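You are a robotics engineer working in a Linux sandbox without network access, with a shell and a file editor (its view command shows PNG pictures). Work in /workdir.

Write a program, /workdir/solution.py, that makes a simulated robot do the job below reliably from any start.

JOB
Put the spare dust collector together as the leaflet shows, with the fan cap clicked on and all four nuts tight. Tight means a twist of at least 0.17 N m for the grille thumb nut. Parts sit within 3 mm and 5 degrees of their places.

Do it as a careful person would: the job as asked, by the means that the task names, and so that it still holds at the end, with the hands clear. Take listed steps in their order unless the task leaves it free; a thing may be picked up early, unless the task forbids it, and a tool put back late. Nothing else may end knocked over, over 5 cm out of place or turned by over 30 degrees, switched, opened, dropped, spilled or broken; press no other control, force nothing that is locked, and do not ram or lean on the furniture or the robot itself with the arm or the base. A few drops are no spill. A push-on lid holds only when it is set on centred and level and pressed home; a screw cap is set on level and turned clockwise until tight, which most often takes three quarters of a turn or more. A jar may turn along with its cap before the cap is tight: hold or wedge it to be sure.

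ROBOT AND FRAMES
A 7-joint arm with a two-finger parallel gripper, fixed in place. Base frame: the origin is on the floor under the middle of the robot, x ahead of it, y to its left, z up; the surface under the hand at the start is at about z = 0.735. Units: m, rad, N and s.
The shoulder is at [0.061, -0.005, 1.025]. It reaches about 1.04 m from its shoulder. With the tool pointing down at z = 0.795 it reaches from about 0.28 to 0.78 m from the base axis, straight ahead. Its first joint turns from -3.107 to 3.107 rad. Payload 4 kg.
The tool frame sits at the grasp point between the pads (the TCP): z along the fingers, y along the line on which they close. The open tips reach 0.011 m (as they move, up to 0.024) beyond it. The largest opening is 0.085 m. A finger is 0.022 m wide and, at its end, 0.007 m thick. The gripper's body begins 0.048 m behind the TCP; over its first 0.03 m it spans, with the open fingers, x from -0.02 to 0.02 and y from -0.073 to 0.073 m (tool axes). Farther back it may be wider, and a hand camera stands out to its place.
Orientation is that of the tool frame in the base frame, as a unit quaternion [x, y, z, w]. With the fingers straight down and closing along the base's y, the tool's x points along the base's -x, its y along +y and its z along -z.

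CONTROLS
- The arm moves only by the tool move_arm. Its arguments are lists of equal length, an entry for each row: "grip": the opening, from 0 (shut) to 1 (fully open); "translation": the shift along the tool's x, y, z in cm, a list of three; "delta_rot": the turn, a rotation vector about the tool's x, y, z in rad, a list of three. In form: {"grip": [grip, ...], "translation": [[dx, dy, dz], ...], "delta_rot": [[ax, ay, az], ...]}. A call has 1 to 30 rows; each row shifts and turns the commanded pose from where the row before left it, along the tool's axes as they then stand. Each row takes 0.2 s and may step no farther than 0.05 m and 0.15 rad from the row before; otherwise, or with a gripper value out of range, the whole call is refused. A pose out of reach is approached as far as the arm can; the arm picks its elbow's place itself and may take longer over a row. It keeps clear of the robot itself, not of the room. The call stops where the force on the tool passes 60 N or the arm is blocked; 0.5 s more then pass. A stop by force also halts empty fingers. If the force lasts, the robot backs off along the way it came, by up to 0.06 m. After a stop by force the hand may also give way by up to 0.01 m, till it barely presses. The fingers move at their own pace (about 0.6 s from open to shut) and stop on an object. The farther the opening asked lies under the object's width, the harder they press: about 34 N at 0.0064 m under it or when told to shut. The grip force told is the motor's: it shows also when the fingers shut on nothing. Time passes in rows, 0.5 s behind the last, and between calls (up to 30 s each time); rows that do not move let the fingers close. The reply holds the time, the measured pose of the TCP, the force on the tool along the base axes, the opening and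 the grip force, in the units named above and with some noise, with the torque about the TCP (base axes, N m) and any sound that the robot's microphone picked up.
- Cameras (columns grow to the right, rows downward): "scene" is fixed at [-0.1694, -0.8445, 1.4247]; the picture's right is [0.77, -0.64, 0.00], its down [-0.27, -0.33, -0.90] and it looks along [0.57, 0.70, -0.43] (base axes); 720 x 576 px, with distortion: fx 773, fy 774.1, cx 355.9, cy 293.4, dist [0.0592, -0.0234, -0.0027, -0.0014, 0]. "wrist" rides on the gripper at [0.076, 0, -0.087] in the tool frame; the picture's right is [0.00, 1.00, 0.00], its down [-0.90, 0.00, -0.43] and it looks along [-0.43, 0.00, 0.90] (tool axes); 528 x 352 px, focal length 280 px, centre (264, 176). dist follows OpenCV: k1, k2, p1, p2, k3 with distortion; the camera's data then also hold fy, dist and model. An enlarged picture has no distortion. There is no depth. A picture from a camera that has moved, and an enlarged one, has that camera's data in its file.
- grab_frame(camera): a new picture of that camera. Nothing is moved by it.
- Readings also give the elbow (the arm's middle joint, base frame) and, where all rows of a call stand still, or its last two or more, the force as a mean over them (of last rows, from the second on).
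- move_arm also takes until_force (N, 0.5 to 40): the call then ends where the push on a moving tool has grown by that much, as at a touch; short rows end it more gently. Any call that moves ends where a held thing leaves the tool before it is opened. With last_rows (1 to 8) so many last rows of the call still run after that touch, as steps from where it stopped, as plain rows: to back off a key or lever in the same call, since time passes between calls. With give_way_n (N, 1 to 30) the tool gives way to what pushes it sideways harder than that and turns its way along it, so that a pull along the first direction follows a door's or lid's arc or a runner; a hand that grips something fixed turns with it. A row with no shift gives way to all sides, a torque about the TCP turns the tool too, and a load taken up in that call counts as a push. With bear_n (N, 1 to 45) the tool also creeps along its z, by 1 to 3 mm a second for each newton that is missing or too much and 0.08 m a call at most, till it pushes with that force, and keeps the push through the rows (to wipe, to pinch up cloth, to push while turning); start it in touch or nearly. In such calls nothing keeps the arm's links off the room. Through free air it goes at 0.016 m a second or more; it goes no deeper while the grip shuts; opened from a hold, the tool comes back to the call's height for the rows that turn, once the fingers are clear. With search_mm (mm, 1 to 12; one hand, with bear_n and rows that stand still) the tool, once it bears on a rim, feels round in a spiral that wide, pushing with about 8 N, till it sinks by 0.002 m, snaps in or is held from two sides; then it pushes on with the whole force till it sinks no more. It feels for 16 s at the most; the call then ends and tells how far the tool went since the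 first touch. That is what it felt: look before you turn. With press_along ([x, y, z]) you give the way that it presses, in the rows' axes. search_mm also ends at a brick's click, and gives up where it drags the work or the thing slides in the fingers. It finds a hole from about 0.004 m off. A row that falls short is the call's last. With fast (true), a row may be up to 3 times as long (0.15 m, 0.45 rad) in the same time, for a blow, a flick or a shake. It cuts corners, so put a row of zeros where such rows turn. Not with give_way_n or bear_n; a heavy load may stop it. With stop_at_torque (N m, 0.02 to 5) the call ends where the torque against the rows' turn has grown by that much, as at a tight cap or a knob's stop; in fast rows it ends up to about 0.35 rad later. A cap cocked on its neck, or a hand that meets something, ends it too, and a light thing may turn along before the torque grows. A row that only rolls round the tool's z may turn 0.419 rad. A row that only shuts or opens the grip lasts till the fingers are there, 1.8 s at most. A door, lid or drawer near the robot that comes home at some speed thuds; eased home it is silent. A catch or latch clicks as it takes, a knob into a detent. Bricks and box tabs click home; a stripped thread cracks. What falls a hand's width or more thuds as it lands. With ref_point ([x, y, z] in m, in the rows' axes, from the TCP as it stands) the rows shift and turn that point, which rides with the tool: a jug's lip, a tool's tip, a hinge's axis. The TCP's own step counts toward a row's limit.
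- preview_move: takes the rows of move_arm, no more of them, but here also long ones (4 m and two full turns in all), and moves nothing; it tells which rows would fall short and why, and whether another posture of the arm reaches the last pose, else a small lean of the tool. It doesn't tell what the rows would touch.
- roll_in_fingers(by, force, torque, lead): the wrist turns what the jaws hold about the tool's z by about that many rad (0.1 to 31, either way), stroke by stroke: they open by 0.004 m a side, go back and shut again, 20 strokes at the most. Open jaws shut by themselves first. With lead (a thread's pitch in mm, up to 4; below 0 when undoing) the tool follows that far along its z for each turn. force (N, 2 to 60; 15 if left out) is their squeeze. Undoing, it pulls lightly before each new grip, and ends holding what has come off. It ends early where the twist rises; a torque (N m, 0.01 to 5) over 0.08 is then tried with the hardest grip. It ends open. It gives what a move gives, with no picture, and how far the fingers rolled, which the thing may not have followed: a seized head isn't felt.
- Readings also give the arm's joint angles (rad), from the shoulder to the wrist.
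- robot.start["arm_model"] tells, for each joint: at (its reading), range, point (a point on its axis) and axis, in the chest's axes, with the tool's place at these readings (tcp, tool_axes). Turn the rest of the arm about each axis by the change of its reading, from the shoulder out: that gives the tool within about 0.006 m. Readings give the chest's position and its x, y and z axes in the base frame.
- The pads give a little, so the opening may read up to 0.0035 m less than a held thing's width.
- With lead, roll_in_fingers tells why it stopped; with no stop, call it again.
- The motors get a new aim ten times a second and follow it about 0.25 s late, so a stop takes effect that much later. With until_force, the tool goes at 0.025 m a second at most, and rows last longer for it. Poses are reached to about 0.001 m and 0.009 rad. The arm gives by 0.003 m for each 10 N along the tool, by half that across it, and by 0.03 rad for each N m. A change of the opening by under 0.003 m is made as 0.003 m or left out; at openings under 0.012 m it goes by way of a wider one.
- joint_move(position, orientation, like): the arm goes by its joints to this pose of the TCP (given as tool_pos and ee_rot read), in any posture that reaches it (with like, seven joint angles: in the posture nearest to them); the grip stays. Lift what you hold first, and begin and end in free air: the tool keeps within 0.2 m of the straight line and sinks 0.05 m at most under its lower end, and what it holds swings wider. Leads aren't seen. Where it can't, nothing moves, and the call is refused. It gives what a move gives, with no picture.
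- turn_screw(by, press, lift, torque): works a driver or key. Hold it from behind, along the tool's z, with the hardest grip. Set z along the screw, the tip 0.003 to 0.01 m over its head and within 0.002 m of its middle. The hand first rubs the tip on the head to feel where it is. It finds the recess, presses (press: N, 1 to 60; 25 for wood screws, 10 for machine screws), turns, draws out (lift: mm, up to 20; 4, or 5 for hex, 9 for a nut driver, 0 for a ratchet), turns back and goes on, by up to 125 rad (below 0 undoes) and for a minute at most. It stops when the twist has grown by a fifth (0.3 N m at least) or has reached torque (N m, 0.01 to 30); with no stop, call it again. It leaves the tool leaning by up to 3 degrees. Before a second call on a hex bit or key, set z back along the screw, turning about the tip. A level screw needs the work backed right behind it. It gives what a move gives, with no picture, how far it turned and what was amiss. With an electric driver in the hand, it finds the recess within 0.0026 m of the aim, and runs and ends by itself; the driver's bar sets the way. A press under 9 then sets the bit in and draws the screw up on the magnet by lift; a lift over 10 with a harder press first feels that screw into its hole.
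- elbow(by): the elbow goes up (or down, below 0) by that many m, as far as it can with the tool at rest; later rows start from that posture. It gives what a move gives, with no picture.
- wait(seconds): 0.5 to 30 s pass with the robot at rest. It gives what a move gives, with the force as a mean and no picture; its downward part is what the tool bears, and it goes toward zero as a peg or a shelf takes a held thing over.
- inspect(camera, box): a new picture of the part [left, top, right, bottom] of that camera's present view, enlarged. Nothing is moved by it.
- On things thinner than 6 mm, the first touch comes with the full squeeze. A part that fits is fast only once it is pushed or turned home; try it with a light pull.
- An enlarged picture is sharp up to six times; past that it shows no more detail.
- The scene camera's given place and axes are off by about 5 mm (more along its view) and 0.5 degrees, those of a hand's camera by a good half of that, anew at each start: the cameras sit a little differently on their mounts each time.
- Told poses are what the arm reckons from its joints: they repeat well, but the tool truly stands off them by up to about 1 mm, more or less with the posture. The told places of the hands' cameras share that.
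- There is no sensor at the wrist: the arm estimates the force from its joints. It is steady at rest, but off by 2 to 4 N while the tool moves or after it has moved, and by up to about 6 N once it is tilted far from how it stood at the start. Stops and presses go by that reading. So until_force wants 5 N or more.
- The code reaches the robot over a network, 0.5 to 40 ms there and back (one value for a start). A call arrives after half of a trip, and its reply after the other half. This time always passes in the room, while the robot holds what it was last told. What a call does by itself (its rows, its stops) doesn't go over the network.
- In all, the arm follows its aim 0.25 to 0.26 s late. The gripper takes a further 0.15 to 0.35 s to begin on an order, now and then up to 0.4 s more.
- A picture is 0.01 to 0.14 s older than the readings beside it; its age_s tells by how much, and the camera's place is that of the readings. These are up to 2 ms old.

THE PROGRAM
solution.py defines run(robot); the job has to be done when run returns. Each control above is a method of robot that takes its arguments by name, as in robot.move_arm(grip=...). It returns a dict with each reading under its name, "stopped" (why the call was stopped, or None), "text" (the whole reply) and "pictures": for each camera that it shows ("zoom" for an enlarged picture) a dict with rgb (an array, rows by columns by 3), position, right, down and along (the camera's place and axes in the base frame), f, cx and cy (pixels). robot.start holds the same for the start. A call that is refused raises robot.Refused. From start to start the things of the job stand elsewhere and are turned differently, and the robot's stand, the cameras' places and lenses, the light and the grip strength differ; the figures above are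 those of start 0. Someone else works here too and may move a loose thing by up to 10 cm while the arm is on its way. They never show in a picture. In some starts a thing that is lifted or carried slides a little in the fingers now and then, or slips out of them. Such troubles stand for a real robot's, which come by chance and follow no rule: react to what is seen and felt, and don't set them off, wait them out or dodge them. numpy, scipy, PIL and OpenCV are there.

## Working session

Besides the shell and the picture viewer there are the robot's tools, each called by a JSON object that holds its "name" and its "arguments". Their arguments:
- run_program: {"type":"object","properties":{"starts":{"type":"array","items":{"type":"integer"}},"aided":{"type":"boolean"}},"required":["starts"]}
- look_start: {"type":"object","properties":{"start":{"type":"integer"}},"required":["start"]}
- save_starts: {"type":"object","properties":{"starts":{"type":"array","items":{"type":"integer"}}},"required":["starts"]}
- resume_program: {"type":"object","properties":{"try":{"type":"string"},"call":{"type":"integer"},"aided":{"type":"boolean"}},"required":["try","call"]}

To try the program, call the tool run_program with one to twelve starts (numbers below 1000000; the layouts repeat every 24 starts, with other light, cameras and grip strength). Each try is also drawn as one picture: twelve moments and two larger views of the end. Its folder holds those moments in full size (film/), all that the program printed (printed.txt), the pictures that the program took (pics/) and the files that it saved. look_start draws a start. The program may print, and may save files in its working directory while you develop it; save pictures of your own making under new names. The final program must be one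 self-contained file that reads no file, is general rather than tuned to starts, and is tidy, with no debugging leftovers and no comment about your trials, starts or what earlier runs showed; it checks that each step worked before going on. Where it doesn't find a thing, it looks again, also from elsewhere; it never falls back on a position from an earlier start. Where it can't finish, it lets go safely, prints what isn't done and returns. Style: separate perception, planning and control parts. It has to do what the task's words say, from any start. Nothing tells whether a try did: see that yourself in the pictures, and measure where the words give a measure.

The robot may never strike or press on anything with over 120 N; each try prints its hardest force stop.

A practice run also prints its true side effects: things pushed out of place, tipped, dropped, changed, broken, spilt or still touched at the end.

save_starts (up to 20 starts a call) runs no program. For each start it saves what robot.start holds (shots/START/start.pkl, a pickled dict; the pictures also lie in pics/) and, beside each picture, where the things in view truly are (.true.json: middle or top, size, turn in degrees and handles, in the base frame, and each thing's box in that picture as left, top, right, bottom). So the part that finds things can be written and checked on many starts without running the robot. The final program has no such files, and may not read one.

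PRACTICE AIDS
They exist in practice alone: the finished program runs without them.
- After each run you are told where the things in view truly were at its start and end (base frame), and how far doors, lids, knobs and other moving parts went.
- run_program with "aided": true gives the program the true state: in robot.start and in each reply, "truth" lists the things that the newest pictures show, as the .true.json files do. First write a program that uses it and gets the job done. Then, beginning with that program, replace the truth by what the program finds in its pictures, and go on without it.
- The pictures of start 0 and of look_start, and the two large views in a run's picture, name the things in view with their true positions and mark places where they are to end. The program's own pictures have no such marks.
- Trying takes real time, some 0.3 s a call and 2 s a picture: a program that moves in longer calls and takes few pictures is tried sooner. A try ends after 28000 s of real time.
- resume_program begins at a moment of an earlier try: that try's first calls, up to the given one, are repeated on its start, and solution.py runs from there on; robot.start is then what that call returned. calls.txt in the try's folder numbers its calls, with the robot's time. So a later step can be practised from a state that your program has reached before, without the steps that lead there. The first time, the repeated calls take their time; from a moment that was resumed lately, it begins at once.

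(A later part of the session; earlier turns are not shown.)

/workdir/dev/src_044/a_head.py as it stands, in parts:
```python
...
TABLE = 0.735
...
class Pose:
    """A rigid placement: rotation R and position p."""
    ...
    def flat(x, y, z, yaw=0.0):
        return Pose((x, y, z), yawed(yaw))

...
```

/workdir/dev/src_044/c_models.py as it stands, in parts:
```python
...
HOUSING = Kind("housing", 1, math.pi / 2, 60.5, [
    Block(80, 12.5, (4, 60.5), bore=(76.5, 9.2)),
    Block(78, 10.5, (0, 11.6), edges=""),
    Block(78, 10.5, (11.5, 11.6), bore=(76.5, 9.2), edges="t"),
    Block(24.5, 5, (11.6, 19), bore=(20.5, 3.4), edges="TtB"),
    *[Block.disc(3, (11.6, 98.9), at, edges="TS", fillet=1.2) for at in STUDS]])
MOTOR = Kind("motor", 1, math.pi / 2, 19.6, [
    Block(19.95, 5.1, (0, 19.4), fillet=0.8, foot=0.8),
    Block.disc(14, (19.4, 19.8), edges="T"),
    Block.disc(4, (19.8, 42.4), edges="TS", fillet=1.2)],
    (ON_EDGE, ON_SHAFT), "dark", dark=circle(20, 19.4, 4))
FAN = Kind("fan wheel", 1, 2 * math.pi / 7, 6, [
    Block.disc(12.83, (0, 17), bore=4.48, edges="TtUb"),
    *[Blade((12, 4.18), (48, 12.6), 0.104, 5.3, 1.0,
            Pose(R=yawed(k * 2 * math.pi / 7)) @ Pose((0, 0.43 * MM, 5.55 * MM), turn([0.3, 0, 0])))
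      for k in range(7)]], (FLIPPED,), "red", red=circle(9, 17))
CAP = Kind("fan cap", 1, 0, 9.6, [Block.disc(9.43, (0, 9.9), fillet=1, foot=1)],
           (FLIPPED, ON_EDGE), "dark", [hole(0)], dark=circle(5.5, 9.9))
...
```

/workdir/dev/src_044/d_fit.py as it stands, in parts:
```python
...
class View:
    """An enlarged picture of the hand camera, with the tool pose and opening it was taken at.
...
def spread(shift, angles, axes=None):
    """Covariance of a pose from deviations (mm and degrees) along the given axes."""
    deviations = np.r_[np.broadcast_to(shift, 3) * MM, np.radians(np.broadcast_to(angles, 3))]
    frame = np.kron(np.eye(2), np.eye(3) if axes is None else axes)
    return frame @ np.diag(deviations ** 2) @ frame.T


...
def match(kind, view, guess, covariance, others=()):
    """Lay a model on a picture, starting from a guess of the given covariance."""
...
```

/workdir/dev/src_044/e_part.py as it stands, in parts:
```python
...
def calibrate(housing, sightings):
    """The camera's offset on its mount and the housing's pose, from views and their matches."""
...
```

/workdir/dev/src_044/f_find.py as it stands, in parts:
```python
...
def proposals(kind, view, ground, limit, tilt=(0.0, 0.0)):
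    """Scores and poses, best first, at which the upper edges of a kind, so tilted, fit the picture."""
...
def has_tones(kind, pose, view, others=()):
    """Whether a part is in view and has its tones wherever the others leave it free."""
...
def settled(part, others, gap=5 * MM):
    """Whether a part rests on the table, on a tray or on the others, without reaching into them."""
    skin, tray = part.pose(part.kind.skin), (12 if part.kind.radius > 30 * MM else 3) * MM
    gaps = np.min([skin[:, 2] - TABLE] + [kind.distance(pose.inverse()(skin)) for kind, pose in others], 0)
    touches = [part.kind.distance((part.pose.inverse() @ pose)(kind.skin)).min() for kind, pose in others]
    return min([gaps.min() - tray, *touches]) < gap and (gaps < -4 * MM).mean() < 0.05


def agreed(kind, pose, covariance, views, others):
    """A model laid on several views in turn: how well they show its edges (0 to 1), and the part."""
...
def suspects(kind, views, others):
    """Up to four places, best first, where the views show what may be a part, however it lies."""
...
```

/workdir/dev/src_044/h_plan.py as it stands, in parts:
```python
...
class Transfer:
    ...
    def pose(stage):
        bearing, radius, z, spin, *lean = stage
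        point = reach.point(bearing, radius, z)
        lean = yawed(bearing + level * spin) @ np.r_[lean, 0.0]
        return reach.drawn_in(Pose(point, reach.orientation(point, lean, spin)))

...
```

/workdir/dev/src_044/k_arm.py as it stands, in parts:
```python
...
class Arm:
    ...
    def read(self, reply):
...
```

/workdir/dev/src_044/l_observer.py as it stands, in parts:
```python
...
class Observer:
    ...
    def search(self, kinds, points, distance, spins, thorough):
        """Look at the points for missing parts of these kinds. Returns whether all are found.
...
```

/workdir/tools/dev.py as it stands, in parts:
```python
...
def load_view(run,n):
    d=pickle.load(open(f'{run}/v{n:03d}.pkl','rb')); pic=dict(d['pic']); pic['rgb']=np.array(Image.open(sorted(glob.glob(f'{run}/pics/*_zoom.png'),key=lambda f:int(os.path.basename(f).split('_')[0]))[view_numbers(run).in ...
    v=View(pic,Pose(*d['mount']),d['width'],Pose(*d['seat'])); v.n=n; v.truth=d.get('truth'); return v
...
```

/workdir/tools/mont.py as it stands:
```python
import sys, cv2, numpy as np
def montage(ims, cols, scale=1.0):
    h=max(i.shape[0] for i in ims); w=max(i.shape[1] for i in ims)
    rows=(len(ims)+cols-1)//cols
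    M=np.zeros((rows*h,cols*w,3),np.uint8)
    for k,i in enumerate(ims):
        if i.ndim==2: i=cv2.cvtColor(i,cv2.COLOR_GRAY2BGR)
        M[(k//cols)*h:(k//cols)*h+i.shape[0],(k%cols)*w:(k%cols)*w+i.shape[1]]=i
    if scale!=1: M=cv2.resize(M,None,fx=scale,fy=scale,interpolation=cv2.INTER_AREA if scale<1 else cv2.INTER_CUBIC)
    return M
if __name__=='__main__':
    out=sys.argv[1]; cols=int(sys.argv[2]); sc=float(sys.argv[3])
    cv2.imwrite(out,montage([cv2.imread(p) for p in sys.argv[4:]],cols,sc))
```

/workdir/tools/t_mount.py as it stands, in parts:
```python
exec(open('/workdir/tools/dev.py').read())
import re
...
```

{"name": "run_program", "arguments": {"starts": [432,434,436,438,441,442,444,446,448,450,452,455]}}

```text
start 432: the program ran to its end; ended at 1409 s after 779 calls; force stops 0; side effects: none; picture: runs/045_start432/film.png
truly, at the start (base frame, m): dust collector housing middle [0.65, 0.175, 0.784], turned -173.0 degrees; fan motor middle [0.538, 0.423, 0.76], turned -89.0 degrees; fan wheel middle [0.656, 0.455, 0.747], turned -35.0 degrees; spacer sleeve middle [0.708, 0.003, 0.764], turned 108.0 degrees; spacer sleeve middle [0.727, -0.074, 0.764], turned 100.0 degrees; spacer sleeve middle [0.726, 0.305, 0.76], turned 115.0 degrees; spacer sleeve middle [0.614, -0.155, 0.764], turned 71.0 degrees; filter frame middle [0.681, 0.615, 0.75], turned -89.0 degrees; pleated filter middle [0.539, 0.615, 0.747], turned 1.0 degrees; pleated filter middle [0.519, -0.131, 0.747], turned -38.0 degrees; slotted grille middle [0.746, -0.202, 0.756], turned -169.0 degrees; wrist rest middle [0.751, 0.45, 0.751], turned -89.0 degrees; fan cap middle [0.501, 0.568, 0.744], turned 144.0 degrees; grille thumb nut middle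 [0.578, 0.016, 0.746], turned -92.0 degrees; grille thumb nut middle [0.597, -0.049, 0.746], turned 74.0 degrees; grille thumb nut middle [0.522, 0.018, 0.746], turned -92.0 degrees
truly, at the end (base frame, m): dust collector housing middle [0.65, 0.173, 0.784], turned -173.0 degrees; filter frame middle [0.651, 0.173, 0.807], turned -173.0 degrees; pleated filter middle [0.616, 0.169, 0.809], turned 7.0 degrees; pleated filter middle [0.687, 0.178, 0.809], turned 7.0 degrees; slotted grille middle [0.651, 0.173, 0.828], turned -173.0 degrees; wrist rest middle [0.66, 0.111, 0.834], turned -172.0 degrees; grille thumb nut middle [0.582, 0.226, 0.829], turned -115.0 degrees; grille thumb nut middle [0.719, 0.121, 0.829], turned 64.0 degrees; grille thumb nut middle [0.598, 0.105, 0.829], turned -51.0 degrees; grille thumb nut middle [0.703, 0.242, 0.829], turned 35.0 degrees; grille parts tray middle [0.626, -0.117, 0.741], turned -92.0 degrees; dust collector leaflet middle [0.908, 0.132, 0.868], turned -88.0 degrees
The dust collector is assembled.

start 434: the program ran to its end; ended at 1108 s after 620 calls; force stops 0; side effects: none; picture: runs/045_start434/film.png
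truly, at the start (base frame, m): dust collector housing middle [0.567, 0.167, 0.784], turned 174.0 degrees; fan motor middle [0.537, 0.488, 0.76], turned -1.0 degrees; fan wheel middle [0.679, 0.379, 0.748], turned -90.0 degrees; spacer sleeve middle [0.705, 0.008, 0.76], turned 166.0 degrees; spacer sleeve middle [0.747, -0.13, 0.764], turned 175.0 degrees; spacer sleeve middle [0.781, 0.078, 0.76], turned -62.0 degrees; spacer sleeve middle [0.711, -0.139, 0.764], turned -32.0 degrees; filter frame middle [0.695, 0.548, 0.75], turned -90.0 degrees; pleated filter middle [0.42, 0.322, 0.743], turned -139.0 degrees; pleated filter middle [0.553, -0.265, 0.747], turned 0.0 degrees; slotted grille middle [0.706, -0.272, 0.756], turned 107.0 degrees; wrist rest middle [0.763, 0.382, 0.751], turned -90.0 degrees; grille thumb nut middle [0.593, -0.048, 0.746], turned -90.0 degrees; grille thumb nut middle [0.593, -0.106, 0.746], turned -90.0 degrees; grille thumb nut middle [0.392, -0.024, 0.742], turned 128.0 degrees; grille thumb nut middle [0.523, -0.128, 0.746], turned 24.0 degrees
truly, at the end (base frame, m): dust collector housing middle [0.568, 0.167, 0.784], turned 174.0 degrees; filter frame middle [0.568, 0.167, 0.807], turned -6.0 degrees; pleated filter middle [0.604, 0.164, 0.809], turned 173.0 degrees; pleated filter middle [0.532, 0.171, 0.809], turned 174.0 degrees; slotted grille middle [0.568, 0.167, 0.828], turned 174.0 degrees; wrist rest middle [0.562, 0.105, 0.834], turned 174.0 degrees; grille thumb nut middle [0.635, 0.221, 0.829], turned -106.0 degrees; grille thumb nut middle [0.5, 0.113, 0.829], turned -15.0 degrees; grille thumb nut middle [0.514, 0.234, 0.829], turned 133.0 degrees; grille thumb nut middle [0.621, 0.1, 0.829], turned 14.0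 degrees; grille parts tray middle [0.645, -0.18, 0.741], turned -90.0 degrees; dust collector leaflet middle [0.913, 0.152, 0.868], turned -89.0 degrees
The dust collector is assembled.

start 436: the program ran to its end; ended at 1196 s after 634 calls; force stops 0; side effects: none; picture: runs/045_start436/film.png
truly, at the start (base frame, m): dust collector housing middle [0.645, 0.245, 0.784], turned -16.0 degrees; fan motor middle [0.57, 0.499, 0.76], turned -43.0 degrees; fan wheel middle [0.679, 0.479, 0.748], turned -90.0 degrees; spacer sleeve middle [0.678, 0.077, 0.764], turned -42.0 degrees; spacer sleeve middle [0.59, -0.065, 0.764], turned -171.0 degrees; spacer sleeve middle [0.777, 0.141, 0.76], turned 46.0 degrees; spacer sleeve middle [0.584, -0.121, 0.764], turned 3.0 degrees; filter frame middle [0.58, 0.628, 0.75], turned -178.0 degrees; pleated filter middle [0.414, 0.58, 0.743], turned 162.0 degrees; pleated filter middle [0.564, -0.198, 0.747], turned 113.0 degrees; slotted grille middle [0.782, -0.172, 0.754], turned -120.0 degrees; wrist rest middle [0.763, 0.482, 0.751], turned -90.0 degrees; fan cap middle [0.4, 0.429, 0.74], turned -90.0 degrees; grille thumb nut middle [0.577, 0.078, 0.746], turned 171.0 degrees; grille thumb nut middle [0.667, -0.01, 0.746], turned 120.0 degrees; grille thumb nut middle [0.405, -0.139, 0.742], turned -92.0 degrees
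truly, at the end (base frame, m): dust collector housing middle [0.624, 0.225, 0.784], turned -16.0 degrees; filter frame middle [0.623, 0.225, 0.807], turned 164.0 degrees; pleated filter middle [0.588, 0.235, 0.809], turned 164.0 degrees; pleated filter middle [0.658, 0.216, 0.809], turned 164.0 degrees; slotted grille middle [0.623, 0.225, 0.828], turned -16.0 degrees; wrist rest middle [0.64, 0.285, 0.834], turned 163.0 degrees; grille thumb nut middle [0.665, 0.149, 0.829], turned -114.0 degrees; grille thumb nut middle [0.699, 0.267, 0.829], turned 127.0 degrees; grille thumb nut middle [0.582, 0.301, 0.829], turned -54.0 degrees; grille thumb nut middle [0.548, 0.183, 0.829], turned -140.0 degrees; grille parts tray middle [0.645, -0.08, 0.741], turned -90.0 degrees
The dust collector is assembled.

start 438: the program ran to its end; ended at 1201 s after 658 calls; force stops 0; side effects: none; picture: runs/045_start438/film.png
truly, at the start (base frame, m): dust collector housing middle [0.643, 0.079, 0.784], turned 146.0 degrees; fan motor middle [0.41, 0.28, 0.757], turned -7.0 degrees; fan wheel middle [0.679, 0.329, 0.747], turned -90.0 degrees; spacer sleeve middle [0.776, -0.111, 0.764], turned -136.0 degrees; spacer sleeve middle [0.684, -0.159, 0.764], turned -169.0 degrees; spacer sleeve middle [0.65, -0.083, 0.764], turned 124.0 degrees; spacer sleeve middle [0.73, -0.147, 0.764], turned 84.0 degrees; filter frame middle [0.695, 0.498, 0.75], turned -90.0 degrees; pleated filter middle [0.57, 0.456, 0.747], turned -13.0 degrees; pleated filter middle [0.565, -0.337, 0.747], turned -158.0 degrees; slotted grille middle [0.728, -0.322, 0.756], turned -157.0 degrees; wrist rest middle [0.763, 0.332, 0.751], turned -90.0 degrees; fan cap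 middle [0.429, 0.469, 0.74], turned -141.0 degrees; grille thumb nut middle [0.593, -0.098, 0.746], turned -90.0 degrees; grille thumb nut middle [0.593, -0.156, 0.746], turned -90.0 degrees; grille thumb nut middle [0.546, -0.196, 0.746], turned 10.0 degrees
truly, at the end (base frame, m): dust collector housing middle [0.64, 0.076, 0.784], turned 146.0 degrees; filter frame middle [0.64, 0.076, 0.807], turned -34.0 degrees; pleated filter middle [0.67, 0.056, 0.809], turned -34.0 degrees; pleated filter middle [0.61, 0.096, 0.809], turned -34.0 degrees; slotted grille middle [0.641, 0.076, 0.828], turned 146.0 degrees; wrist rest middle [0.606, 0.024, 0.834], turned 146.0 degrees; grille thumb nut middle [0.656, -0.009, 0.829], turned -102.0 degrees; grille thumb nut middle [0.555, 0.06, 0.829], turned -100.0 degrees; grille thumb nut middle [0.725, 0.093, 0.829], turned -7.0 degrees; grille thumb nut middle [0.624, 0.161, 0.829], turned 140.0 degrees; grille parts tray middle [0.645, -0.23, 0.741], turned -90.0 degrees; dust collector leaflet middle [0.916, 0.104, 0.868], turned -89.0 degrees
The dust collector is assembled.

start 441: the program ran to its end; ended at 1195 s after 655 calls; force stops 0; side effects: none; picture: runs/045_start441/film.png
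truly, at the start (base frame, m): dust collector housing middle [0.711, 0.005, 0.784], turned 139.0 degrees; fan motor middle [0.6, 0.208, 0.76], turned -90.0 degrees; fan wheel middle [0.729, 0.229, 0.747], turned -90.0 degrees; spacer sleeve middle [0.681, -0.185, 0.764], turned -142.0 degrees; spacer sleeve middle [0.733, -0.277, 0.764], turned 173.0 degrees; spacer sleeve middle [0.81, -0.177, 0.764], turned 176.0 degrees; spacer sleeve middle [0.651, -0.25, 0.764], turned -115.0 degrees; filter frame middle [0.726, 0.393, 0.75], turned 72.0 degrees; pleated filter middle [0.448, 0.228, 0.743], turned -172.0 degrees; pleated filter middle [0.603, -0.415, 0.747], turned 0.0 degrees; slotted grille middle [0.791, -0.435, 0.756], turned -47.0 degrees; wrist rest middle [0.813, 0.232, 0.751], turned -90.0 degrees; fan cap middle [0.577, 0.398, 0.744], turned -97.0 degrees; grille thumb nut middle [0.642, -0.31, 0.746], turned -144.0 degrees; grille thumb nut middle [0.689, -0.28, 0.746], turned 161.0 degrees; grille thumb nut middle [0.617, -0.172, 0.746], turned -110.0 degrees
truly, at the end (base frame, m): dust collector housing middle [0.67, -0.003, 0.784], turned 140.0 degrees; filter frame middle [0.671, -0.003, 0.807], turned 140.0 degrees; pleated filter middle [0.644, 0.021, 0.809], turned 140.0 degrees; pleated filter middle [0.699, -0.026, 0.809], turned 140.0 degrees; slotted grille middle [0.671, -0.003, 0.828], turned 140.0 degrees; wrist rest middle [0.632, -0.05, 0.834], turned 140.0 degrees; grille thumb nut middle [0.584, -0.01, 0.829], turned -168.0 degrees; grille thumb nut middle [0.678, -0.089, 0.829], turned 125.0 degrees; grille thumb nut middle [0.663, 0.083, 0.829], turned -23.0 degrees; grille thumb nut middle [0.756, 0.005, 0.829], turned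 103.0 degrees; grille parts tray middle [0.695, -0.33, 0.741], turned -90.0 degrees
The dust collector is assembled.

start 442: the program ran to its end; ended at 927 s after 433 calls; force stops 0; side effects: none; picture: runs/045_start442/film.png
truly, at the start (base frame, m): dust collector housing middle [0.588, 0.104, 0.784], turned -42.0 degrees; fan motor middle [0.583, 0.424, 0.76], turned -92.0 degrees; fan wheel middle [0.717, 0.332, 0.748], turned -92.0 degrees; spacer sleeve middle [0.766, 0.069, 0.76], turned 163.0 degrees; spacer sleeve middle [0.738, -0.133, 0.764], turned 63.0 degrees; spacer sleeve middle [0.738, -0.001, 0.76], turned -39.0 degrees; spacer sleeve middle [0.666, -0.134, 0.764], turned -80.0 degrees; filter frame middle [0.738, 0.5, 0.75], turned -92.0 degrees; pleated filter middle [0.586, 0.546, 0.747], turned 147.0 degrees; pleated filter middle [0.603, -0.315, 0.747], turned 0.0 degrees; slotted grille middle [0.752, -0.254, 0.756], turned -97.0 degrees; wrist rest middle [0.8, 0.332, 0.751], turned -92.0 degrees; fan cap middle [0.516, 0.331, 0.74], turned 161.0 degrees; grille thumb nut middle [0.643, -0.098, 0.746], turned -90.0 degrees; grille thumb nut middle [0.629, -0.195, 0.746], turned -19.0 degrees; grille thumb nut middle [0.594, -0.074, 0.746], turned -22.0 degrees
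truly, at the end (base frame, m): dust collector housing middle [0.588, 0.104, 0.784], turned -42.0 degrees; fan motor middle [0.588, 0.104, 0.767], turned -131.0 degrees; fan wheel middle [0.587, 0.104, 0.774], turned -91.0 degrees; spacer sleeve middle [0.766, 0.069, 0.76], turned 163.0 degrees; spacer sleeve middle [0.738, -0.133, 0.764], turned 63.0 degrees; spacer sleeve middle [0.738, -0.001, 0.76], turned -39.0 degrees; spacer sleeve middle [0.666, -0.134, 0.764], turned -80.0 degrees; filter frame middle [0.738, 0.5, 0.75], turned -92.0 degrees; pleated filter middle [0.587, 0.546, 0.747], turned 147.0 degrees; pleated filter middle [0.603, -0.315, 0.747], turned 0.0 degrees; slotted grille middle [0.752, -0.254, 0.756], turned -97.0 degrees; wrist rest middle [0.8, 0.332, 0.751], turned -92.0 degrees; fan cap middle [0.578, 0.23, 0.74], turned 156.0 degrees; grille thumb nut middle [0.643, -0.098, 0.746], turned -90.0 degrees; grille thumb nut middle [0.629, -0.195, 0.746], turned -19.0 degrees; grille thumb nut middle [0.594, -0.074, 0.746], turned -22.0 degrees
Stopped: the fan cap is not between the fingers.
Not done: fan cap, spacer sleeve, spacer sleeve, spacer sleeve, spacer sleeve, filter frame, filter, filter, grille, thumb nut, thumb nut, thumb nut, thumb nut, wrist rest.

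start 444: the program ran to its end; ended at 1224 s after 658 calls; force stops 0; side effects: none; picture: runs/045_start444/film.png
truly, at the start (base frame, m): dust collector housing middle [0.62, 0.219, 0.784], turned 20.0 degrees; fan motor middle [0.382, 0.565, 0.757], turned 15.0 degrees; fan wheel middle [0.634, 0.426, 0.747], turned 83.0 degrees; spacer sleeve middle [0.778, 0.065, 0.76], turned 123.0 degrees; spacer sleeve middle [0.586, 0.012, 0.764], turned -60.0 degrees; spacer sleeve middle [0.756, 0.141, 0.76], turned 33.0 degrees; spacer sleeve middle [0.757, -0.059, 0.764], turned -139.0 degrees; filter frame middle [0.695, 0.598, 0.75], turned -90.0 degrees; pleated filter middle [0.567, 0.644, 0.747], turned 9.0 degrees; pleated filter middle [0.551, -0.25, 0.747], turned -11.0 degrees; slotted grille middle [0.781, -0.228, 0.754], turned 67.0 degrees; wrist rest middle [0.763, 0.432, 0.751], turned -90.0 degrees; fan cap middle [0.362, 0.366, 0.74], turned -163.0 degrees; grille thumb nut middle [0.534, 0.062, 0.742], turned 94.0 degrees; grille thumb nut middle [0.578, -0.037, 0.746], turned -155.0 degrees; grille thumb nut middle [0.416, -0.201, 0.742], turned 123.0 degrees
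truly, at the end (base frame, m): dust collector housing middle [0.618, 0.22, 0.784], turned 19.0 degrees; filter frame middle [0.617, 0.22, 0.807], turned 19.0 degrees; pleated filter middle [0.651, 0.232, 0.809], turned 19.0 degrees; pleated filter middle [0.583, 0.208, 0.809], turned -161.0 degrees; slotted grille middle [0.617, 0.22, 0.828], turned 19.0 degrees; wrist rest middle [0.597, 0.278, 0.834], turned -161.0 degrees; grille thumb nut middle [0.695, 0.182, 0.829], turned -170.0 degrees; grille thumb nut middle [0.541, 0.258, 0.829], turned -137.0 degrees; grille thumb nut middle [0.58, 0.142, 0.829], turned 134.0 degrees; grille thumb nut middle [0.656, 0.297, 0.829], turned -130.0 degrees; fan parts tray middle [0.645, 0.53, 0.739], turned -90.0 degrees
The dust collector is assembled.

start 446: the program ran to its end; ended at 1262 s after 660 calls; force stops 0; side effects: none; picture: runs/045_start446/film.png
truly, at the start (base frame, m): dust collector housing middle [0.596, 0.111, 0.784], turned -174.0 degrees; fan motor middle [0.556, 0.378, 0.76], turned 156.0 degrees; fan wheel middle [0.679, 0.329, 0.747], turned -90.0 degrees; spacer sleeve middle [0.73, 0.111, 0.76], turned 142.0 degrees; spacer sleeve middle [0.768, -0.151, 0.764], turned -176.0 degrees; spacer sleeve middle [0.757, -0.012, 0.76], turned -162.0 degrees; spacer sleeve middle [0.662, -0.189, 0.764], turned -118.0 degrees; filter frame middle [0.695, 0.498, 0.75], turned -90.0 degrees; pleated filter middle [0.553, 0.5, 0.747], turned 0.0 degrees; pleated filter middle [0.56, -0.239, 0.747], turned 8.0 degrees; slotted grille middle [0.725, -0.316, 0.756], turned -8.0 degrees; wrist rest middle [0.763, 0.332, 0.751], turned -90.0 degrees; fan cap middle [0.398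, 0.381, 0.74], turned 131.0 degrees; grille thumb nut middle [0.626, -0.159, 0.746], turned -95.0 degrees; grille thumb nut middle [0.705, -0.132, 0.746], turned -105.0 degrees; grille thumb nut middle [0.498, -0.323, 0.746], turned -133.0 degrees
truly, at the end (base frame, m): dust collector housing middle [0.595, 0.111, 0.784], turned -174.0 degrees; filter frame middle [0.596, 0.112, 0.807], turned 6.0 degrees; pleated filter middle [0.632, 0.115, 0.809], turned 6.0 degrees; pleated filter middle [0.56, 0.107, 0.809], turned -174.0 degrees; slotted grille middle [0.596, 0.112, 0.828], turned -174.0 degrees; wrist rest middle [0.603, 0.05, 0.834], turned -174.0 degrees; grille thumb nut middle [0.663, 0.057, 0.829], turned -117.0 degrees; grille thumb nut middle [0.541, 0.044, 0.829], turned -116.0 degrees; grille thumb nut middle [0.528, 0.165, 0.829], turned -119.0 degrees; grille thumb nut middle [0.649, 0.179, 0.829], turned 124.0 degrees; grille parts tray middle [0.635, -0.229, 0.741], turned -91.0 degrees; dust collector leaflet middle [0.909, 0.107, 0.868], turned -88.0 degrees
The dust collector is assembled.

start 448: the program ran to its end; ended at 1352 s after 726 calls; force stops 0; side effects: none; picture: runs/045_start448/film.png
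truly, at the start (base frame, m): dust collector housing middle [0.551, 0.261, 0.784], turned -38.0 degrees; fan motor middle [0.361, 0.442, 0.757], turned 112.0 degrees; fan wheel middle [0.679, 0.479, 0.747], turned -90.0 degrees; spacer sleeve middle [0.749, 0.219, 0.76], turned 6.0 degrees; spacer sleeve middle [0.586, 0.055, 0.764], turned -13.0 degrees; spacer sleeve middle [0.663, 0.036, 0.764], turned 39.0 degrees; spacer sleeve middle [0.691, -0.024, 0.764], turned -12.0 degrees; filter frame middle [0.626, 0.636, 0.75], turned 0.0 degrees; pleated filter middle [0.354, 0.604, 0.743], turned -155.0 degrees; pleated filter middle [0.542, -0.103, 0.747], turned 1.0 degrees; slotted grille middle [0.695, -0.148, 0.756], turned -90.0 degrees; wrist rest middle [0.763, 0.482, 0.751], turned -90.0 degrees; fan cap middle [0.509, 0.438, 0.744], turned 100.0 degrees; grille thumb nut middle [0.764, 0.008, 0.746], turned 20.0 degrees; grille thumb nut middle [0.587, 0.01, 0.746], turned 61.0 degrees; grille thumb nut middle [0.46, 0.073, 0.742], turned -24.0 degrees
truly, at the end (base frame, m): dust collector housing middle [0.548, 0.26, 0.784], turned -39.0 degrees; filter frame middle [0.547, 0.26, 0.807], turned 141.0 degrees; pleated filter middle [0.519, 0.283, 0.809], turned 141.0 degrees; pleated filter middle [0.575, 0.238, 0.809], turned 142.0 degrees; slotted grille middle [0.547, 0.259, 0.828], turned -39.0 degrees; wrist rest middle [0.585, 0.308, 0.834], turned 141.0 degrees; grille thumb nut middle [0.538, 0.345, 0.829], turned 68.0 degrees; grille thumb nut middle [0.557, 0.174, 0.829], turned 42.0 degrees; grille thumb nut middle [0.462, 0.25, 0.829], turned -21.0 degrees; grille thumb nut middle [0.634, 0.269, 0.829], turned 102.0 degrees; grille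 parts tray middle [0.645, -0.08, 0.741], turned -90.0 degrees
The dust collector is assembled.

start 450: the program ran to its end; ended at 1169 s after 633 calls; force stops 0; side effects: none; picture: runs/045_start450/film.png
truly, at the start (base frame, m): dust collector housing middle [0.709, 0.129, 0.784], turned 164.0 degrees; fan motor middle [0.562, 0.399, 0.76], turned 112.0 degrees; fan wheel middle [0.682, 0.373, 0.748], turned 104.0 degrees; spacer sleeve middle [0.705, -0.02, 0.764], turned -174.0 degrees; spacer sleeve middle [0.673, -0.258, 0.764], turned 68.0 degrees; spacer sleeve middle [0.806, -0.024, 0.764], turned -142.0 degrees; spacer sleeve middle [0.577, 0.015, 0.76], turned -177.0 degrees; filter frame middle [0.716, 0.535, 0.75], turned -86.0 degrees; pleated filter middle [0.575, 0.528, 0.747], turned 4.0 degrees; pleated filter middle [0.591, -0.226, 0.747], turned 154.0 degrees; slotted grille middle [0.788, -0.219, 0.756], turned 87.0 degrees; wrist rest middle [0.795, 0.374, 0.751], turned -86.0 degrees; fan cap middle [0.598, 0.449, 0.744], turned 97.0 degrees; grille thumb nut middle [0.643, -0.048, 0.746], turned -90.0 degrees; grille thumb nut middle [0.643, -0.106, 0.746], turned -90.0 degrees; grille thumb nut middle [0.57, -0.035, 0.746], turned -144.0 degrees
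truly, at the end (base frame, m): dust collector housing middle [0.666, 0.101, 0.784], turned 164.0 degrees; filter frame middle [0.667, 0.101, 0.807], turned -16.0 degrees; pleated filter middle [0.633, 0.111, 0.809], turned -16.0 degrees; pleated filter middle [0.701, 0.092, 0.809], turned 165.0 degrees; slotted grille middle [0.667, 0.101, 0.828], turned 165.0 degrees; wrist rest middle [0.651, 0.041, 0.834], turned 165.0 degrees; grille thumb nut middle [0.741, 0.143, 0.829], turned 35.0 degrees; grille thumb nut middle [0.591, 0.059, 0.829], turned -88.0 degrees; grille thumb nut middle [0.624, 0.176, 0.829], turned -148.0 degrees; grille thumb nut middle [0.708, 0.026, 0.829], turned -120.0 degrees; grille parts tray middle [0.695, -0.18, 0.741], turned -90.0 degrees
The dust collector is assembled.

start 452: the program ran to its end; ended at 1299 s after 696 calls; force stops 0; side effects: none; picture: runs/045_start452/film.png
truly, at the start (base frame, m): dust collector housing middle [0.621, 0.351, 0.784], turned -153.0 degrees; fan motor middle [0.542, 0.535, 0.76], turned -85.0 degrees; fan wheel middle [0.649, 0.581, 0.747], turned -49.0 degrees; spacer sleeve middle [0.766, 0.164, 0.764], turned -79.0 degrees; spacer sleeve middle [0.636, 0.129, 0.764], turned -1.0 degrees; spacer sleeve middle [0.671, 0.18, 0.764], turned -165.0 degrees; spacer sleeve middle [0.721, 0.061, 0.764], turned -41.0 degrees; filter frame middle [0.695, 0.748, 0.75], turned -90.0 degrees; pleated filter middle [0.425, 0.563, 0.743], turned 178.0 degrees; pleated filter middle [0.543, -0.085, 0.747], turned -162.0 degrees; slotted grille middle [0.741, -0.078, 0.756], turned 160.0 degrees; wrist rest middle [0.763, 0.582, 0.751], turned -90.0 degrees; fan cap middle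 [0.342, 0.531, 0.74], turned -94.0 degrees; grille thumb nut middle [0.605, 0.008, 0.746], turned -62.0 degrees; grille thumb nut middle [0.774, 0.118, 0.746], turned -80.0 degrees; grille thumb nut middle [0.537, 0.152, 0.746], turned -90.0 degrees
truly, at the end (base frame, m): dust collector housing middle [0.613, 0.305, 0.784], turned -152.0 degrees; filter frame middle [0.613, 0.306, 0.807], turned -152.0 degrees; pleated filter middle [0.582, 0.289, 0.809], turned -152.0 degrees; pleated filter middle [0.645, 0.322, 0.809], turned 28.0 degrees; slotted grille middle [0.613, 0.306, 0.828], turned -152.0 degrees; wrist rest middle [0.642, 0.252, 0.834], turned -152.0 degrees; grille thumb nut middle [0.53, 0.33, 0.829], turned -7.0 degrees; grille thumb nut middle [0.638, 0.388, 0.829], turned -35.0 degrees; grille thumb nut middle [0.695, 0.28, 0.829], turned -99.0 degrees; grille thumb nut middle [0.588, 0.223, 0.829], turned -35.0 degrees; grille parts tray middle [0.645, 0.02, 0.741], turned -90.0 degrees
The dust collector is assembled.

start 455: the program ran to its end; ended at 1156 s after 632 calls; force stops 0; side effects: none; picture: runs/045_start455/film.png
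truly, at the start (base frame, m): dust collector housing middle [0.595, 0.108, 0.784], turned -22.0 degrees; fan motor middle [0.424, 0.401, 0.757], turned 17.0 degrees; fan wheel middle [0.679, 0.329, 0.748], turned -90.0 degrees; spacer sleeve middle [0.739, 0.0, 0.76], turned -53.0 degrees; spacer sleeve middle [0.673, -0.175, 0.764], turned 145.0 degrees; spacer sleeve middle [0.629, -0.036, 0.76], turned -116.0 degrees; spacer sleeve middle [0.586, -0.036, 0.76], turned 145.0 degrees; filter frame middle [0.615, 0.495, 0.75], turned -4.0 degrees; pleated filter middle [0.405, 0.269, 0.743], turned 83.0 degrees; pleated filter middle [0.573, -0.243, 0.747], turned 2.0 degrees; slotted grille middle [0.786, -0.31, 0.754], turned 161.0 degrees; wrist rest middle [0.744, 0.436, 0.751], turned -90.0 degrees; fan cap middle [0.366, 0.341, 0.74], turned 141.0 degrees; grille thumb nut middle [0.65, -0.288, 0.746], turned 153.0 degrees; grille thumb nut middle [0.592, -0.33, 0.746], turned 53.0 degrees; grille thumb nut middle [0.415, -0.066, 0.742], turned -11.0 degrees
truly, at the end (base frame, m): dust collector housing middle [0.596, 0.109, 0.784], turned -23.0 degrees; filter frame middle [0.596, 0.109, 0.807], turned -23.0 degrees; pleated filter middle [0.563, 0.122, 0.809], turned 158.0 degrees; pleated filter middle [0.63, 0.095, 0.809], turned 157.0 degrees; slotted grille middle [0.597, 0.109, 0.828], turned -23.0 degrees; wrist rest middle [0.621, 0.167, 0.834], turned 157.0 degrees; grille thumb nut middle [0.563, 0.189, 0.829], turned 154.0 degrees; grille thumb nut middle [0.516, 0.076, 0.829], turned 98.0 degrees; grille thumb nut middle [0.676, 0.141, 0.829], turned 8.0 degrees; grille thumb nut middle [0.628, 0.029, 0.829], turned 5.0 degrees; fan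 parts tray middle [0.645, 0.43, 0.739], turned -90.0 degrees; dust collector leaflet middle [0.911, 0.108, 0.868], turned -90.0 degrees
The dust collector is assembled.
```

```bash
cd /workdir; ls runs/045_start442/pics | wc -l; ls runs/045_start442/pics | tail -5; sed -n 85,175p runs/045_start442/calls.txt | cut -c1-110 | awk '{printf "%s | ", $0} NR%3==0{print ""}' | cut -c1-260
```

```text
378
470_zoom.png
473_zoom.json
473_zoom.png
476_zoom.json
476_zoom.png
85 173.7 s inspect | 86 174.7 s move_arm | 87 176.4 s move_arm | 
88 176.4 s inspect | 89 177.6 s move_arm | 90 180.1 s move_arm | 
91 182.1 s move_arm | 92 183.4 s move_arm | 93 183.4 s inspect | 
94 186.5 s move_arm | 95 186.5 s inspect | 96 187.9 s move_arm | 
97 190.5 s move_arm | 98 190.5 s inspect | 99 191.7 s move_arm | 
100 192.8 s move_arm | 101 192.8 s inspect | 102 196.8 s move_arm | 
103 196.9 s inspect | 104 197.2 s inspect | 105 198.1 s move_arm | 
106 199.2 s move_arm | 107 199.2 s inspect | 108 200.1 s move_arm | 
109 203.1 s move_arm | 110 204.2 s move_arm | 111 205.6 s move_arm | 
112 205.6 s inspect | 113 218.3 s move_arm | 114 218.3 s inspect | 
115 219.6 s move_arm | 116 222.8 s move_arm | 117 222.8 s inspect | 
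118 224.3 s move_arm | 119 225.4 s move_arm | 120 225.4 s inspect | 
121 228.0 s move_arm | 122 229.3 s move_arm | 123 230.4 s move_arm | 
124 231.2 s move_arm | 125 232.8 s move_arm | 126 232.9 s inspect | 
127 234.1 s move_arm | 128 234.2 s inspect | 129 236.0 s move_arm | 
130 236.0 s inspect | 131 256.9 s move_arm | 132 257.0 s inspect | 
133 259.0 s move_arm | 134 259.1 s inspect | 135 262.2 s move_arm | 
136 262.2 s inspect | 137 266.8 s move_arm | 138 266.8 s inspect | 
139 269.4 s move_arm | 140 269.5 s inspect | 141 273.4 s move_arm | 
142 273.4 s inspect | 143 276.5 s move_arm | 144 276.5 s inspect | 
145 287.0 s move_arm | 146 289.1 s elbow | 147 289.1 s inspect | 
148 290.2 s move_arm | 149 293.3 s move_arm | 150 293.4 s inspect | 
151 295.3 s move_arm | 152 296.5 s move_arm | 153 297.2 s move_arm | 
154 298.8 s move_arm | 155 298.8 s inspect | 156 300.8 s move_arm | 
157 300.8 s inspect | 158 303.9 s move_arm | 159 303.9 s inspect | 
160 323.2 s move_arm | 161 323.2 s inspect | 162 325.5 s move_arm | 
163 325.6 s inspect | 164 328.0 s move_arm | 165 328.0 s inspect | 
166 335.9 s move_arm | 167 335.9 s inspect | 168 339.0 s move_arm | 
169 339.0 s inspect | 170 342.4 s move_arm | 171 342.4 s inspect | 
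172 345.7 s move_arm | 173 345.7 s inspect | 174 349.2 s move_arm | 
175 349.2 s inspect | 
```

```bash
cd /workdir && cat > tools/t_clean.py <<'EOF'
exec(open('/workdir/tools/dev.py').read())
def zooms(run):
    calls=[int(l.split()[0]) for l in open(run+'/calls.txt') if 'inspect' in l]
    files=sorted(glob.glob(run+'/pics/*_zoom.png'),key=lambda f:int(os.path.basename(f).split('_')[0]))
    assert len(calls)==len(files),(len(calls),len(files))
    return dict(zip(calls,files))
def cview(run,n,mount=Pose(),width=0.05):
    f=zooms(run)[n]; j=json.load(open(f[:-3]+'json')); j['rgb']=np.array(Image.open(f).convert('RGB'))
    return View(j,mount,width)
def sheet(run,ns,out,cols=6,scale=0.5):
    Z=zooms(run); ims=[]
    for n in ns:
        im=cv2.resize(cv2.imread(Z[n]),(int(528*scale),int(352*scale)),interpolation=cv2.INTER_AREA); cv2.putText(im,str(n),(3,14),0,0.5,(255,0,255),1,cv2.LINE_AA); ims.append(im)
    ims+=[0*ims[0]]*(-len(ims)%cols)
    cv2.imwrite(out,np.vstack([np.hstack(ims[k:k+cols]) for k in range(0,len(ims),cols)]))
EOF
python3 - <<'EOF'
exec(open('/workdir/tools/t_clean.py').read())
run='runs/045_start442'; Z=zooms(run); print(open(Z[93][:-3]+'json').read()[:600])
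sheet(run,[n for n in Z if n>=85][:36],'view/s442.png')
EOF
```

```text
{"position": [0.6387, 0.1615, 0.9236], "right": [0.7508, -0.6606, 0.0006], "down": [-0.598, -0.6794, 0.4252], "along": [-0.2804, -0.3196, -0.9051], "f": 1024.8, "cx": 256.7, "cy": 198.0, "age_s": 0.077}
```

View /workdir/view/s442.png

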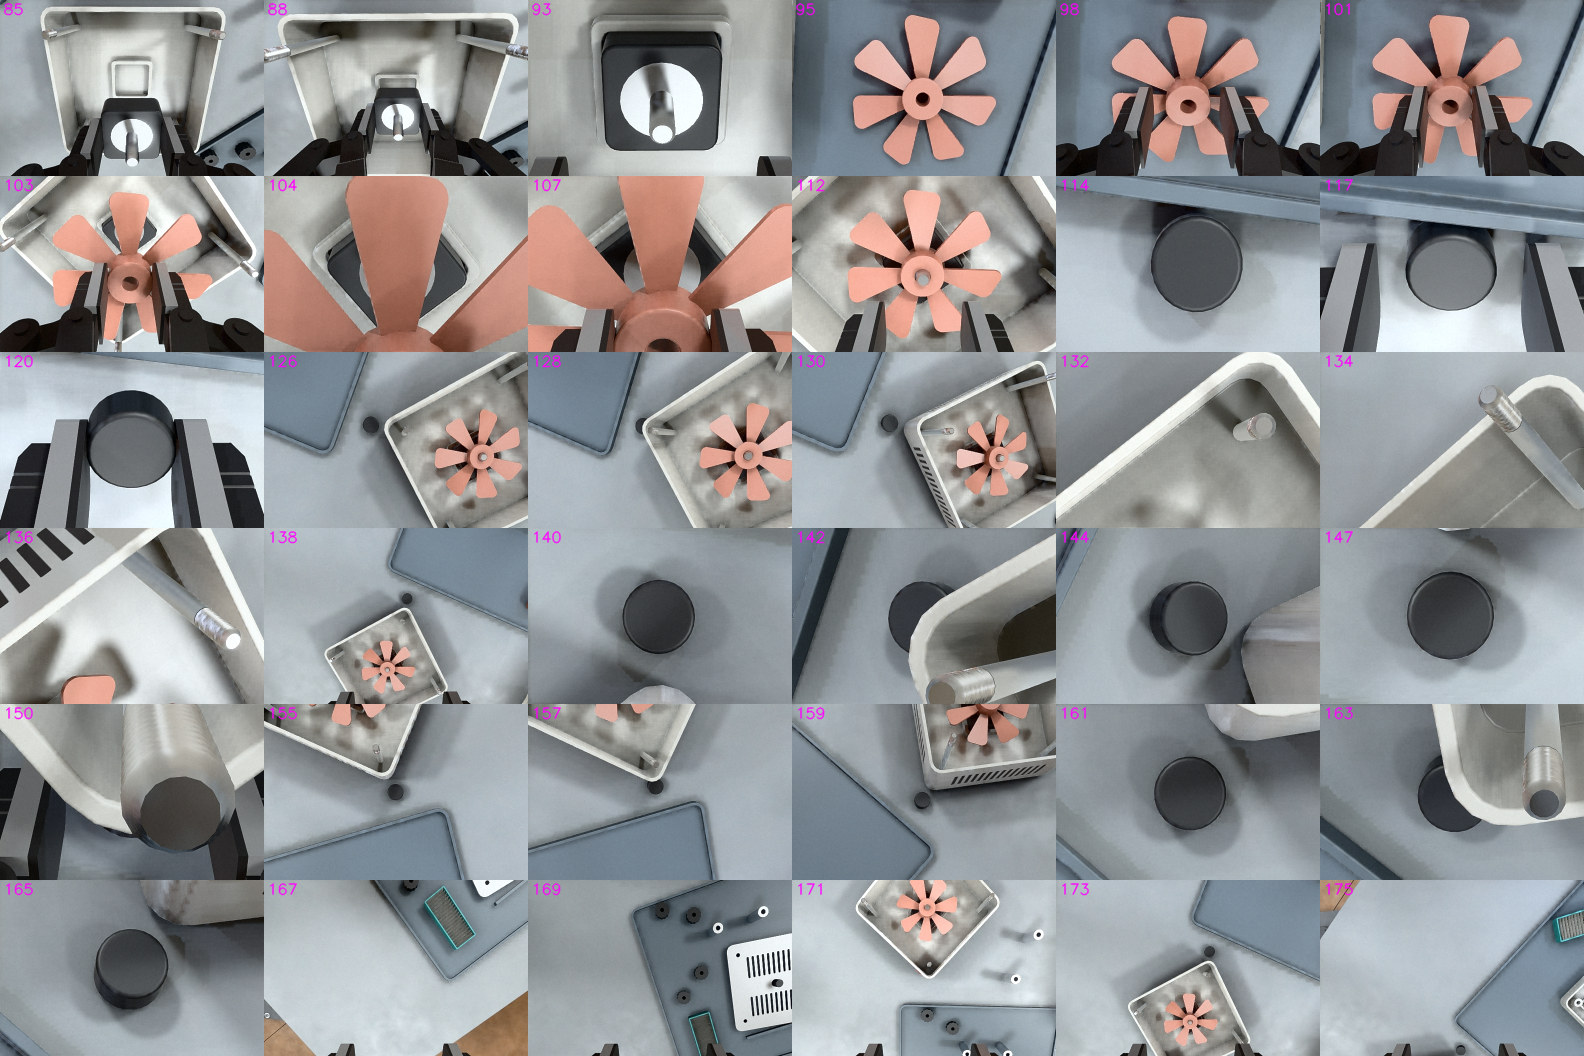

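```bash
cd /workdir && cat > /tmp/r442.py <<'EOF'
exec(open('/workdir/tools/t_clean.py').read())
run='runs/045_start442'; Z=zooms(run)
H=Pose.flat(0.588,0.104,TABLE,math.radians(-42)); seen=[]
for n in list(Z)[1:8]:
    v=cview(run,n,width=0.085); f=match(HOUSING,v,H,spread(5,1.5)); f=match(HOUSING,v,f.pose,spread(2,1))
    if f.support>0.6 and f.share>0.5: seen.append((v,f))
mount,H=calibrate(H,seen); print(len(seen),mount.p*1000,H.p*1000)
others=[(HOUSING,H),(MOTOR,H@Pose((0,0,.0115))),(FAN,Pose.flat(*H.p[:2],TABLE+.031,math.radians(-91)))]
EOF
cat /tmp/r442.py - > /tmp/a.py <<'EOF'
for ns in ((126,128,130),(155,157,159)):
    views=[cview(run,n,mount) for n in ns]
    print([(p.middle*1000,round(math.degrees(p.pose.tilt))) for p in suspects(CAP,views,others)])
    cap=Pose.flat(0.578,0.230,TABLE)
    m,p=agreed(CAP,cap,spread((2,2,7),(7,7,5)),views,others); print('true',m,p.middle*1000,p.pose.tilt,has_tones(CAP,cap,views[0],others),settled(p,others,.012))
    print([(round(float(s),2),q.p*1000) for s,q in proposals(CAP,views[0],TABLE+.002,4)])
EOF
export OMP_NUM_THREADS=1 OPENBLAS_NUM_THREADS=1; python3 /tmp/a.py
```

```text
5 [-1.46  1.02  1.07] [588.52 105.06 735.  ]
[(array([666.85, 126.34, 816.42]), 93)]
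true 0.8133377143127782 [578.06 231.24 735.95] 0.08793215576082433 True False
[(0.64, array([578.16, 230.12, 737.  ])), (0.33, array([598.13, 158.9 , 737.  ]))]
[(array([578.65, 230.89, 741.89]), 0), (array([543.59, 169.25, 766.35]), 89)]
true 0.9639002605135839 [578.65 230.88 741.83] 0.006339473685666226 True True
[(0.66, array([578.57, 231.09, 737.  ]))]
```

```bash
cd /workdir && cat dev/dropsmall.py; echo ----; cat tools/t_mc.py; python3 - <<'EOF'
import glob,re,collections
S=collections.defaultdict(list)
for f in sorted(glob.glob('runs/04[2-4]*/log.txt')):
    L=[l for l in open(f) if 'elbow' not in l]
    M=[re.search(r'match v(\d+) (.*): sup ([\d.]+) share ([\d.]+)',l) for l in L]
    for i,l in enumerate(L):
        m=re.search(r' take (.*) from tilt (\d+)',l)
        if m:
            for k in (-2,-1,1):
                if M[i+k]: S[m[1],k].append(float(M[i+k][4]))
print({k:min(v) for k,v in sorted(S.items())})
EOF
```

```text
# ---- dev harness: let small parts fall over the housing, then let the job recover ----
_measure=Job.measure_seat
DROPPED=set()
def measure_seat(self,seat):
    part=self.hand.held
    if part is not None and part.kind not in DROPPED:
        DROPPED.add(part.kind)
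        rng=np.random.default_rng(int(abs(self.arm.joints.sum())*1e6))
        way={MOTOR:rng.uniform(10,85),FAN:rng.uniform(10,100),SLEEVE:rng.uniform(20,60)}[part.kind]*MM
        to=self.hand.origin.p-part.middle if part.kind is not SLEEVE else part.middle-self.fitted(HOUSING).middle
        off=unit(to*(1,1,0))*way
        self.hand.move(part.pose.shifted(off))
        say('DROP',part.kind.name,self.fitted(HOUSING).pose.inverse()(part.middle)*1000)
        self.arm.set_opening(self.arm.width+12*MM); self.arm.rest(4)
        raise Setback('dropped on purpose')
    return _measure(self,seat)
Job.measure_seat=measure_seat
_leaflet=leaflet
def leaflet(): return [s for s in _leaflet() if s.kind in (MOTOR,FAN,SLEEVE)][:3]
----
src=open('/workdir/tools/t_rim.py').read(); exec(src[:src.index("if __name__")])
files={}
for f in sorted(glob.glob('runs/*/scene.pkl')):
    files[int(f.split('start')[1].split('/')[0])%24]=f
rng=np.random.default_rng(int(sys.argv[1]))
for lay in [int(a) for a in sys.argv[2:]]:
    if lay not in files: print(lay,'no scene'); continue
    sc=load_scene(files[lay]); st=pickle.load(open(f'shots/{lay}/start.pkl','rb')); reach=Reach(st)
    sc.ground.find_rims(); sc.ground.known=[np.array(st['tool_pos']),*(p.middle for p in sc.parts)]
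    out=[]; seen=set()
    for seat in leaflet():
        kind=seat.kind; loose=sc.of_kind(kind,False)
        if not loose: break
        part=loose[0]; place=sc.of_kind(seat.base,True)[0].pose@seat.at
        if kind not in seen and len(kind.tilts)>1:
            seen.add(kind); home=part.pose
            for tilt in kind.tilts[1:]:
                for _ in range(100):
                    p=home.p+rng.uniform(0,0.6)*(place.p-home.p)+rng.normal(0,0.015,3)
                    part.pose=Pose.flat(*p[:2],home.p[2],rng.uniform(0,6.3))@kind.lying(tilt)
                    if all(o.kind.distance(o.pose.inverse()(part.pose(kind.skin))).min()>1*MM for o in sc.near(part.middle,0.06,[part])): break
                spots=free_spots(sc,reach,part); t0=time.time()
                T=plan_transfer(sc,reach,part,righting_moves(part),[Pose.flat(*spot,k*math.pi/6) for spot in spots for k in range(12)],0.06)
                gap=min([o.kind.distance(o.pose.inverse()(part.pose(kind.skin))).min() for o in sc.near(part.middle,0.08,[part])]+[0.099])
                tag=f'{kind.name.split()[-1][:4]}{kind.tilts.index(tilt)}'
                out.append(f'{tag}:{math.degrees(T.place.tilt):.0f}' if T else f'{tag}:NONE(s{len(spots)} r{reach.radius(part.middle):.2f} g{gap*1000:.0f})')
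        part.pose,part.fitted=place,True
    print(lay,' '.join(out),flush=True)
{('fan cap', -2): 1.0, ('fan cap', -1): 1.0, ('fan cap', 1): 0.52, ('fan wheel', -2): 0.88, ('fan wheel', -1): 0.47, ('fan wheel', 1): 0.51, ('filter', -2): 0.75, ('filter', -1): 0.83, ('filter', 1): 0.7, ('filter frame', -2): 0.4, ('filter frame', -1): 0.51, ('filter frame', 1): 0.5, ('grille', -2): 0.7, ('grille', -1): 0.56, ('grille', 1): 0.59, ('housing', -2): 0.65, ('housing', -1): 0.48, ('motor', -2): 1.0, ('motor', -1): 1.0, ('motor', 1): 0.83, ('spacer sleeve', -2): 1.0, ('spacer sleeve', -1): 0.3, ('spacer sleeve', 1): 0.39, ('thumb nut', -2): 1.0, ('thumb nut', -1): 0.08, ('thumb nut', 1): 0.55, ('wrist rest', -2): 0.83, ('wrist rest', -1): 0.93, ('wrist rest', 1): 0.55}
```

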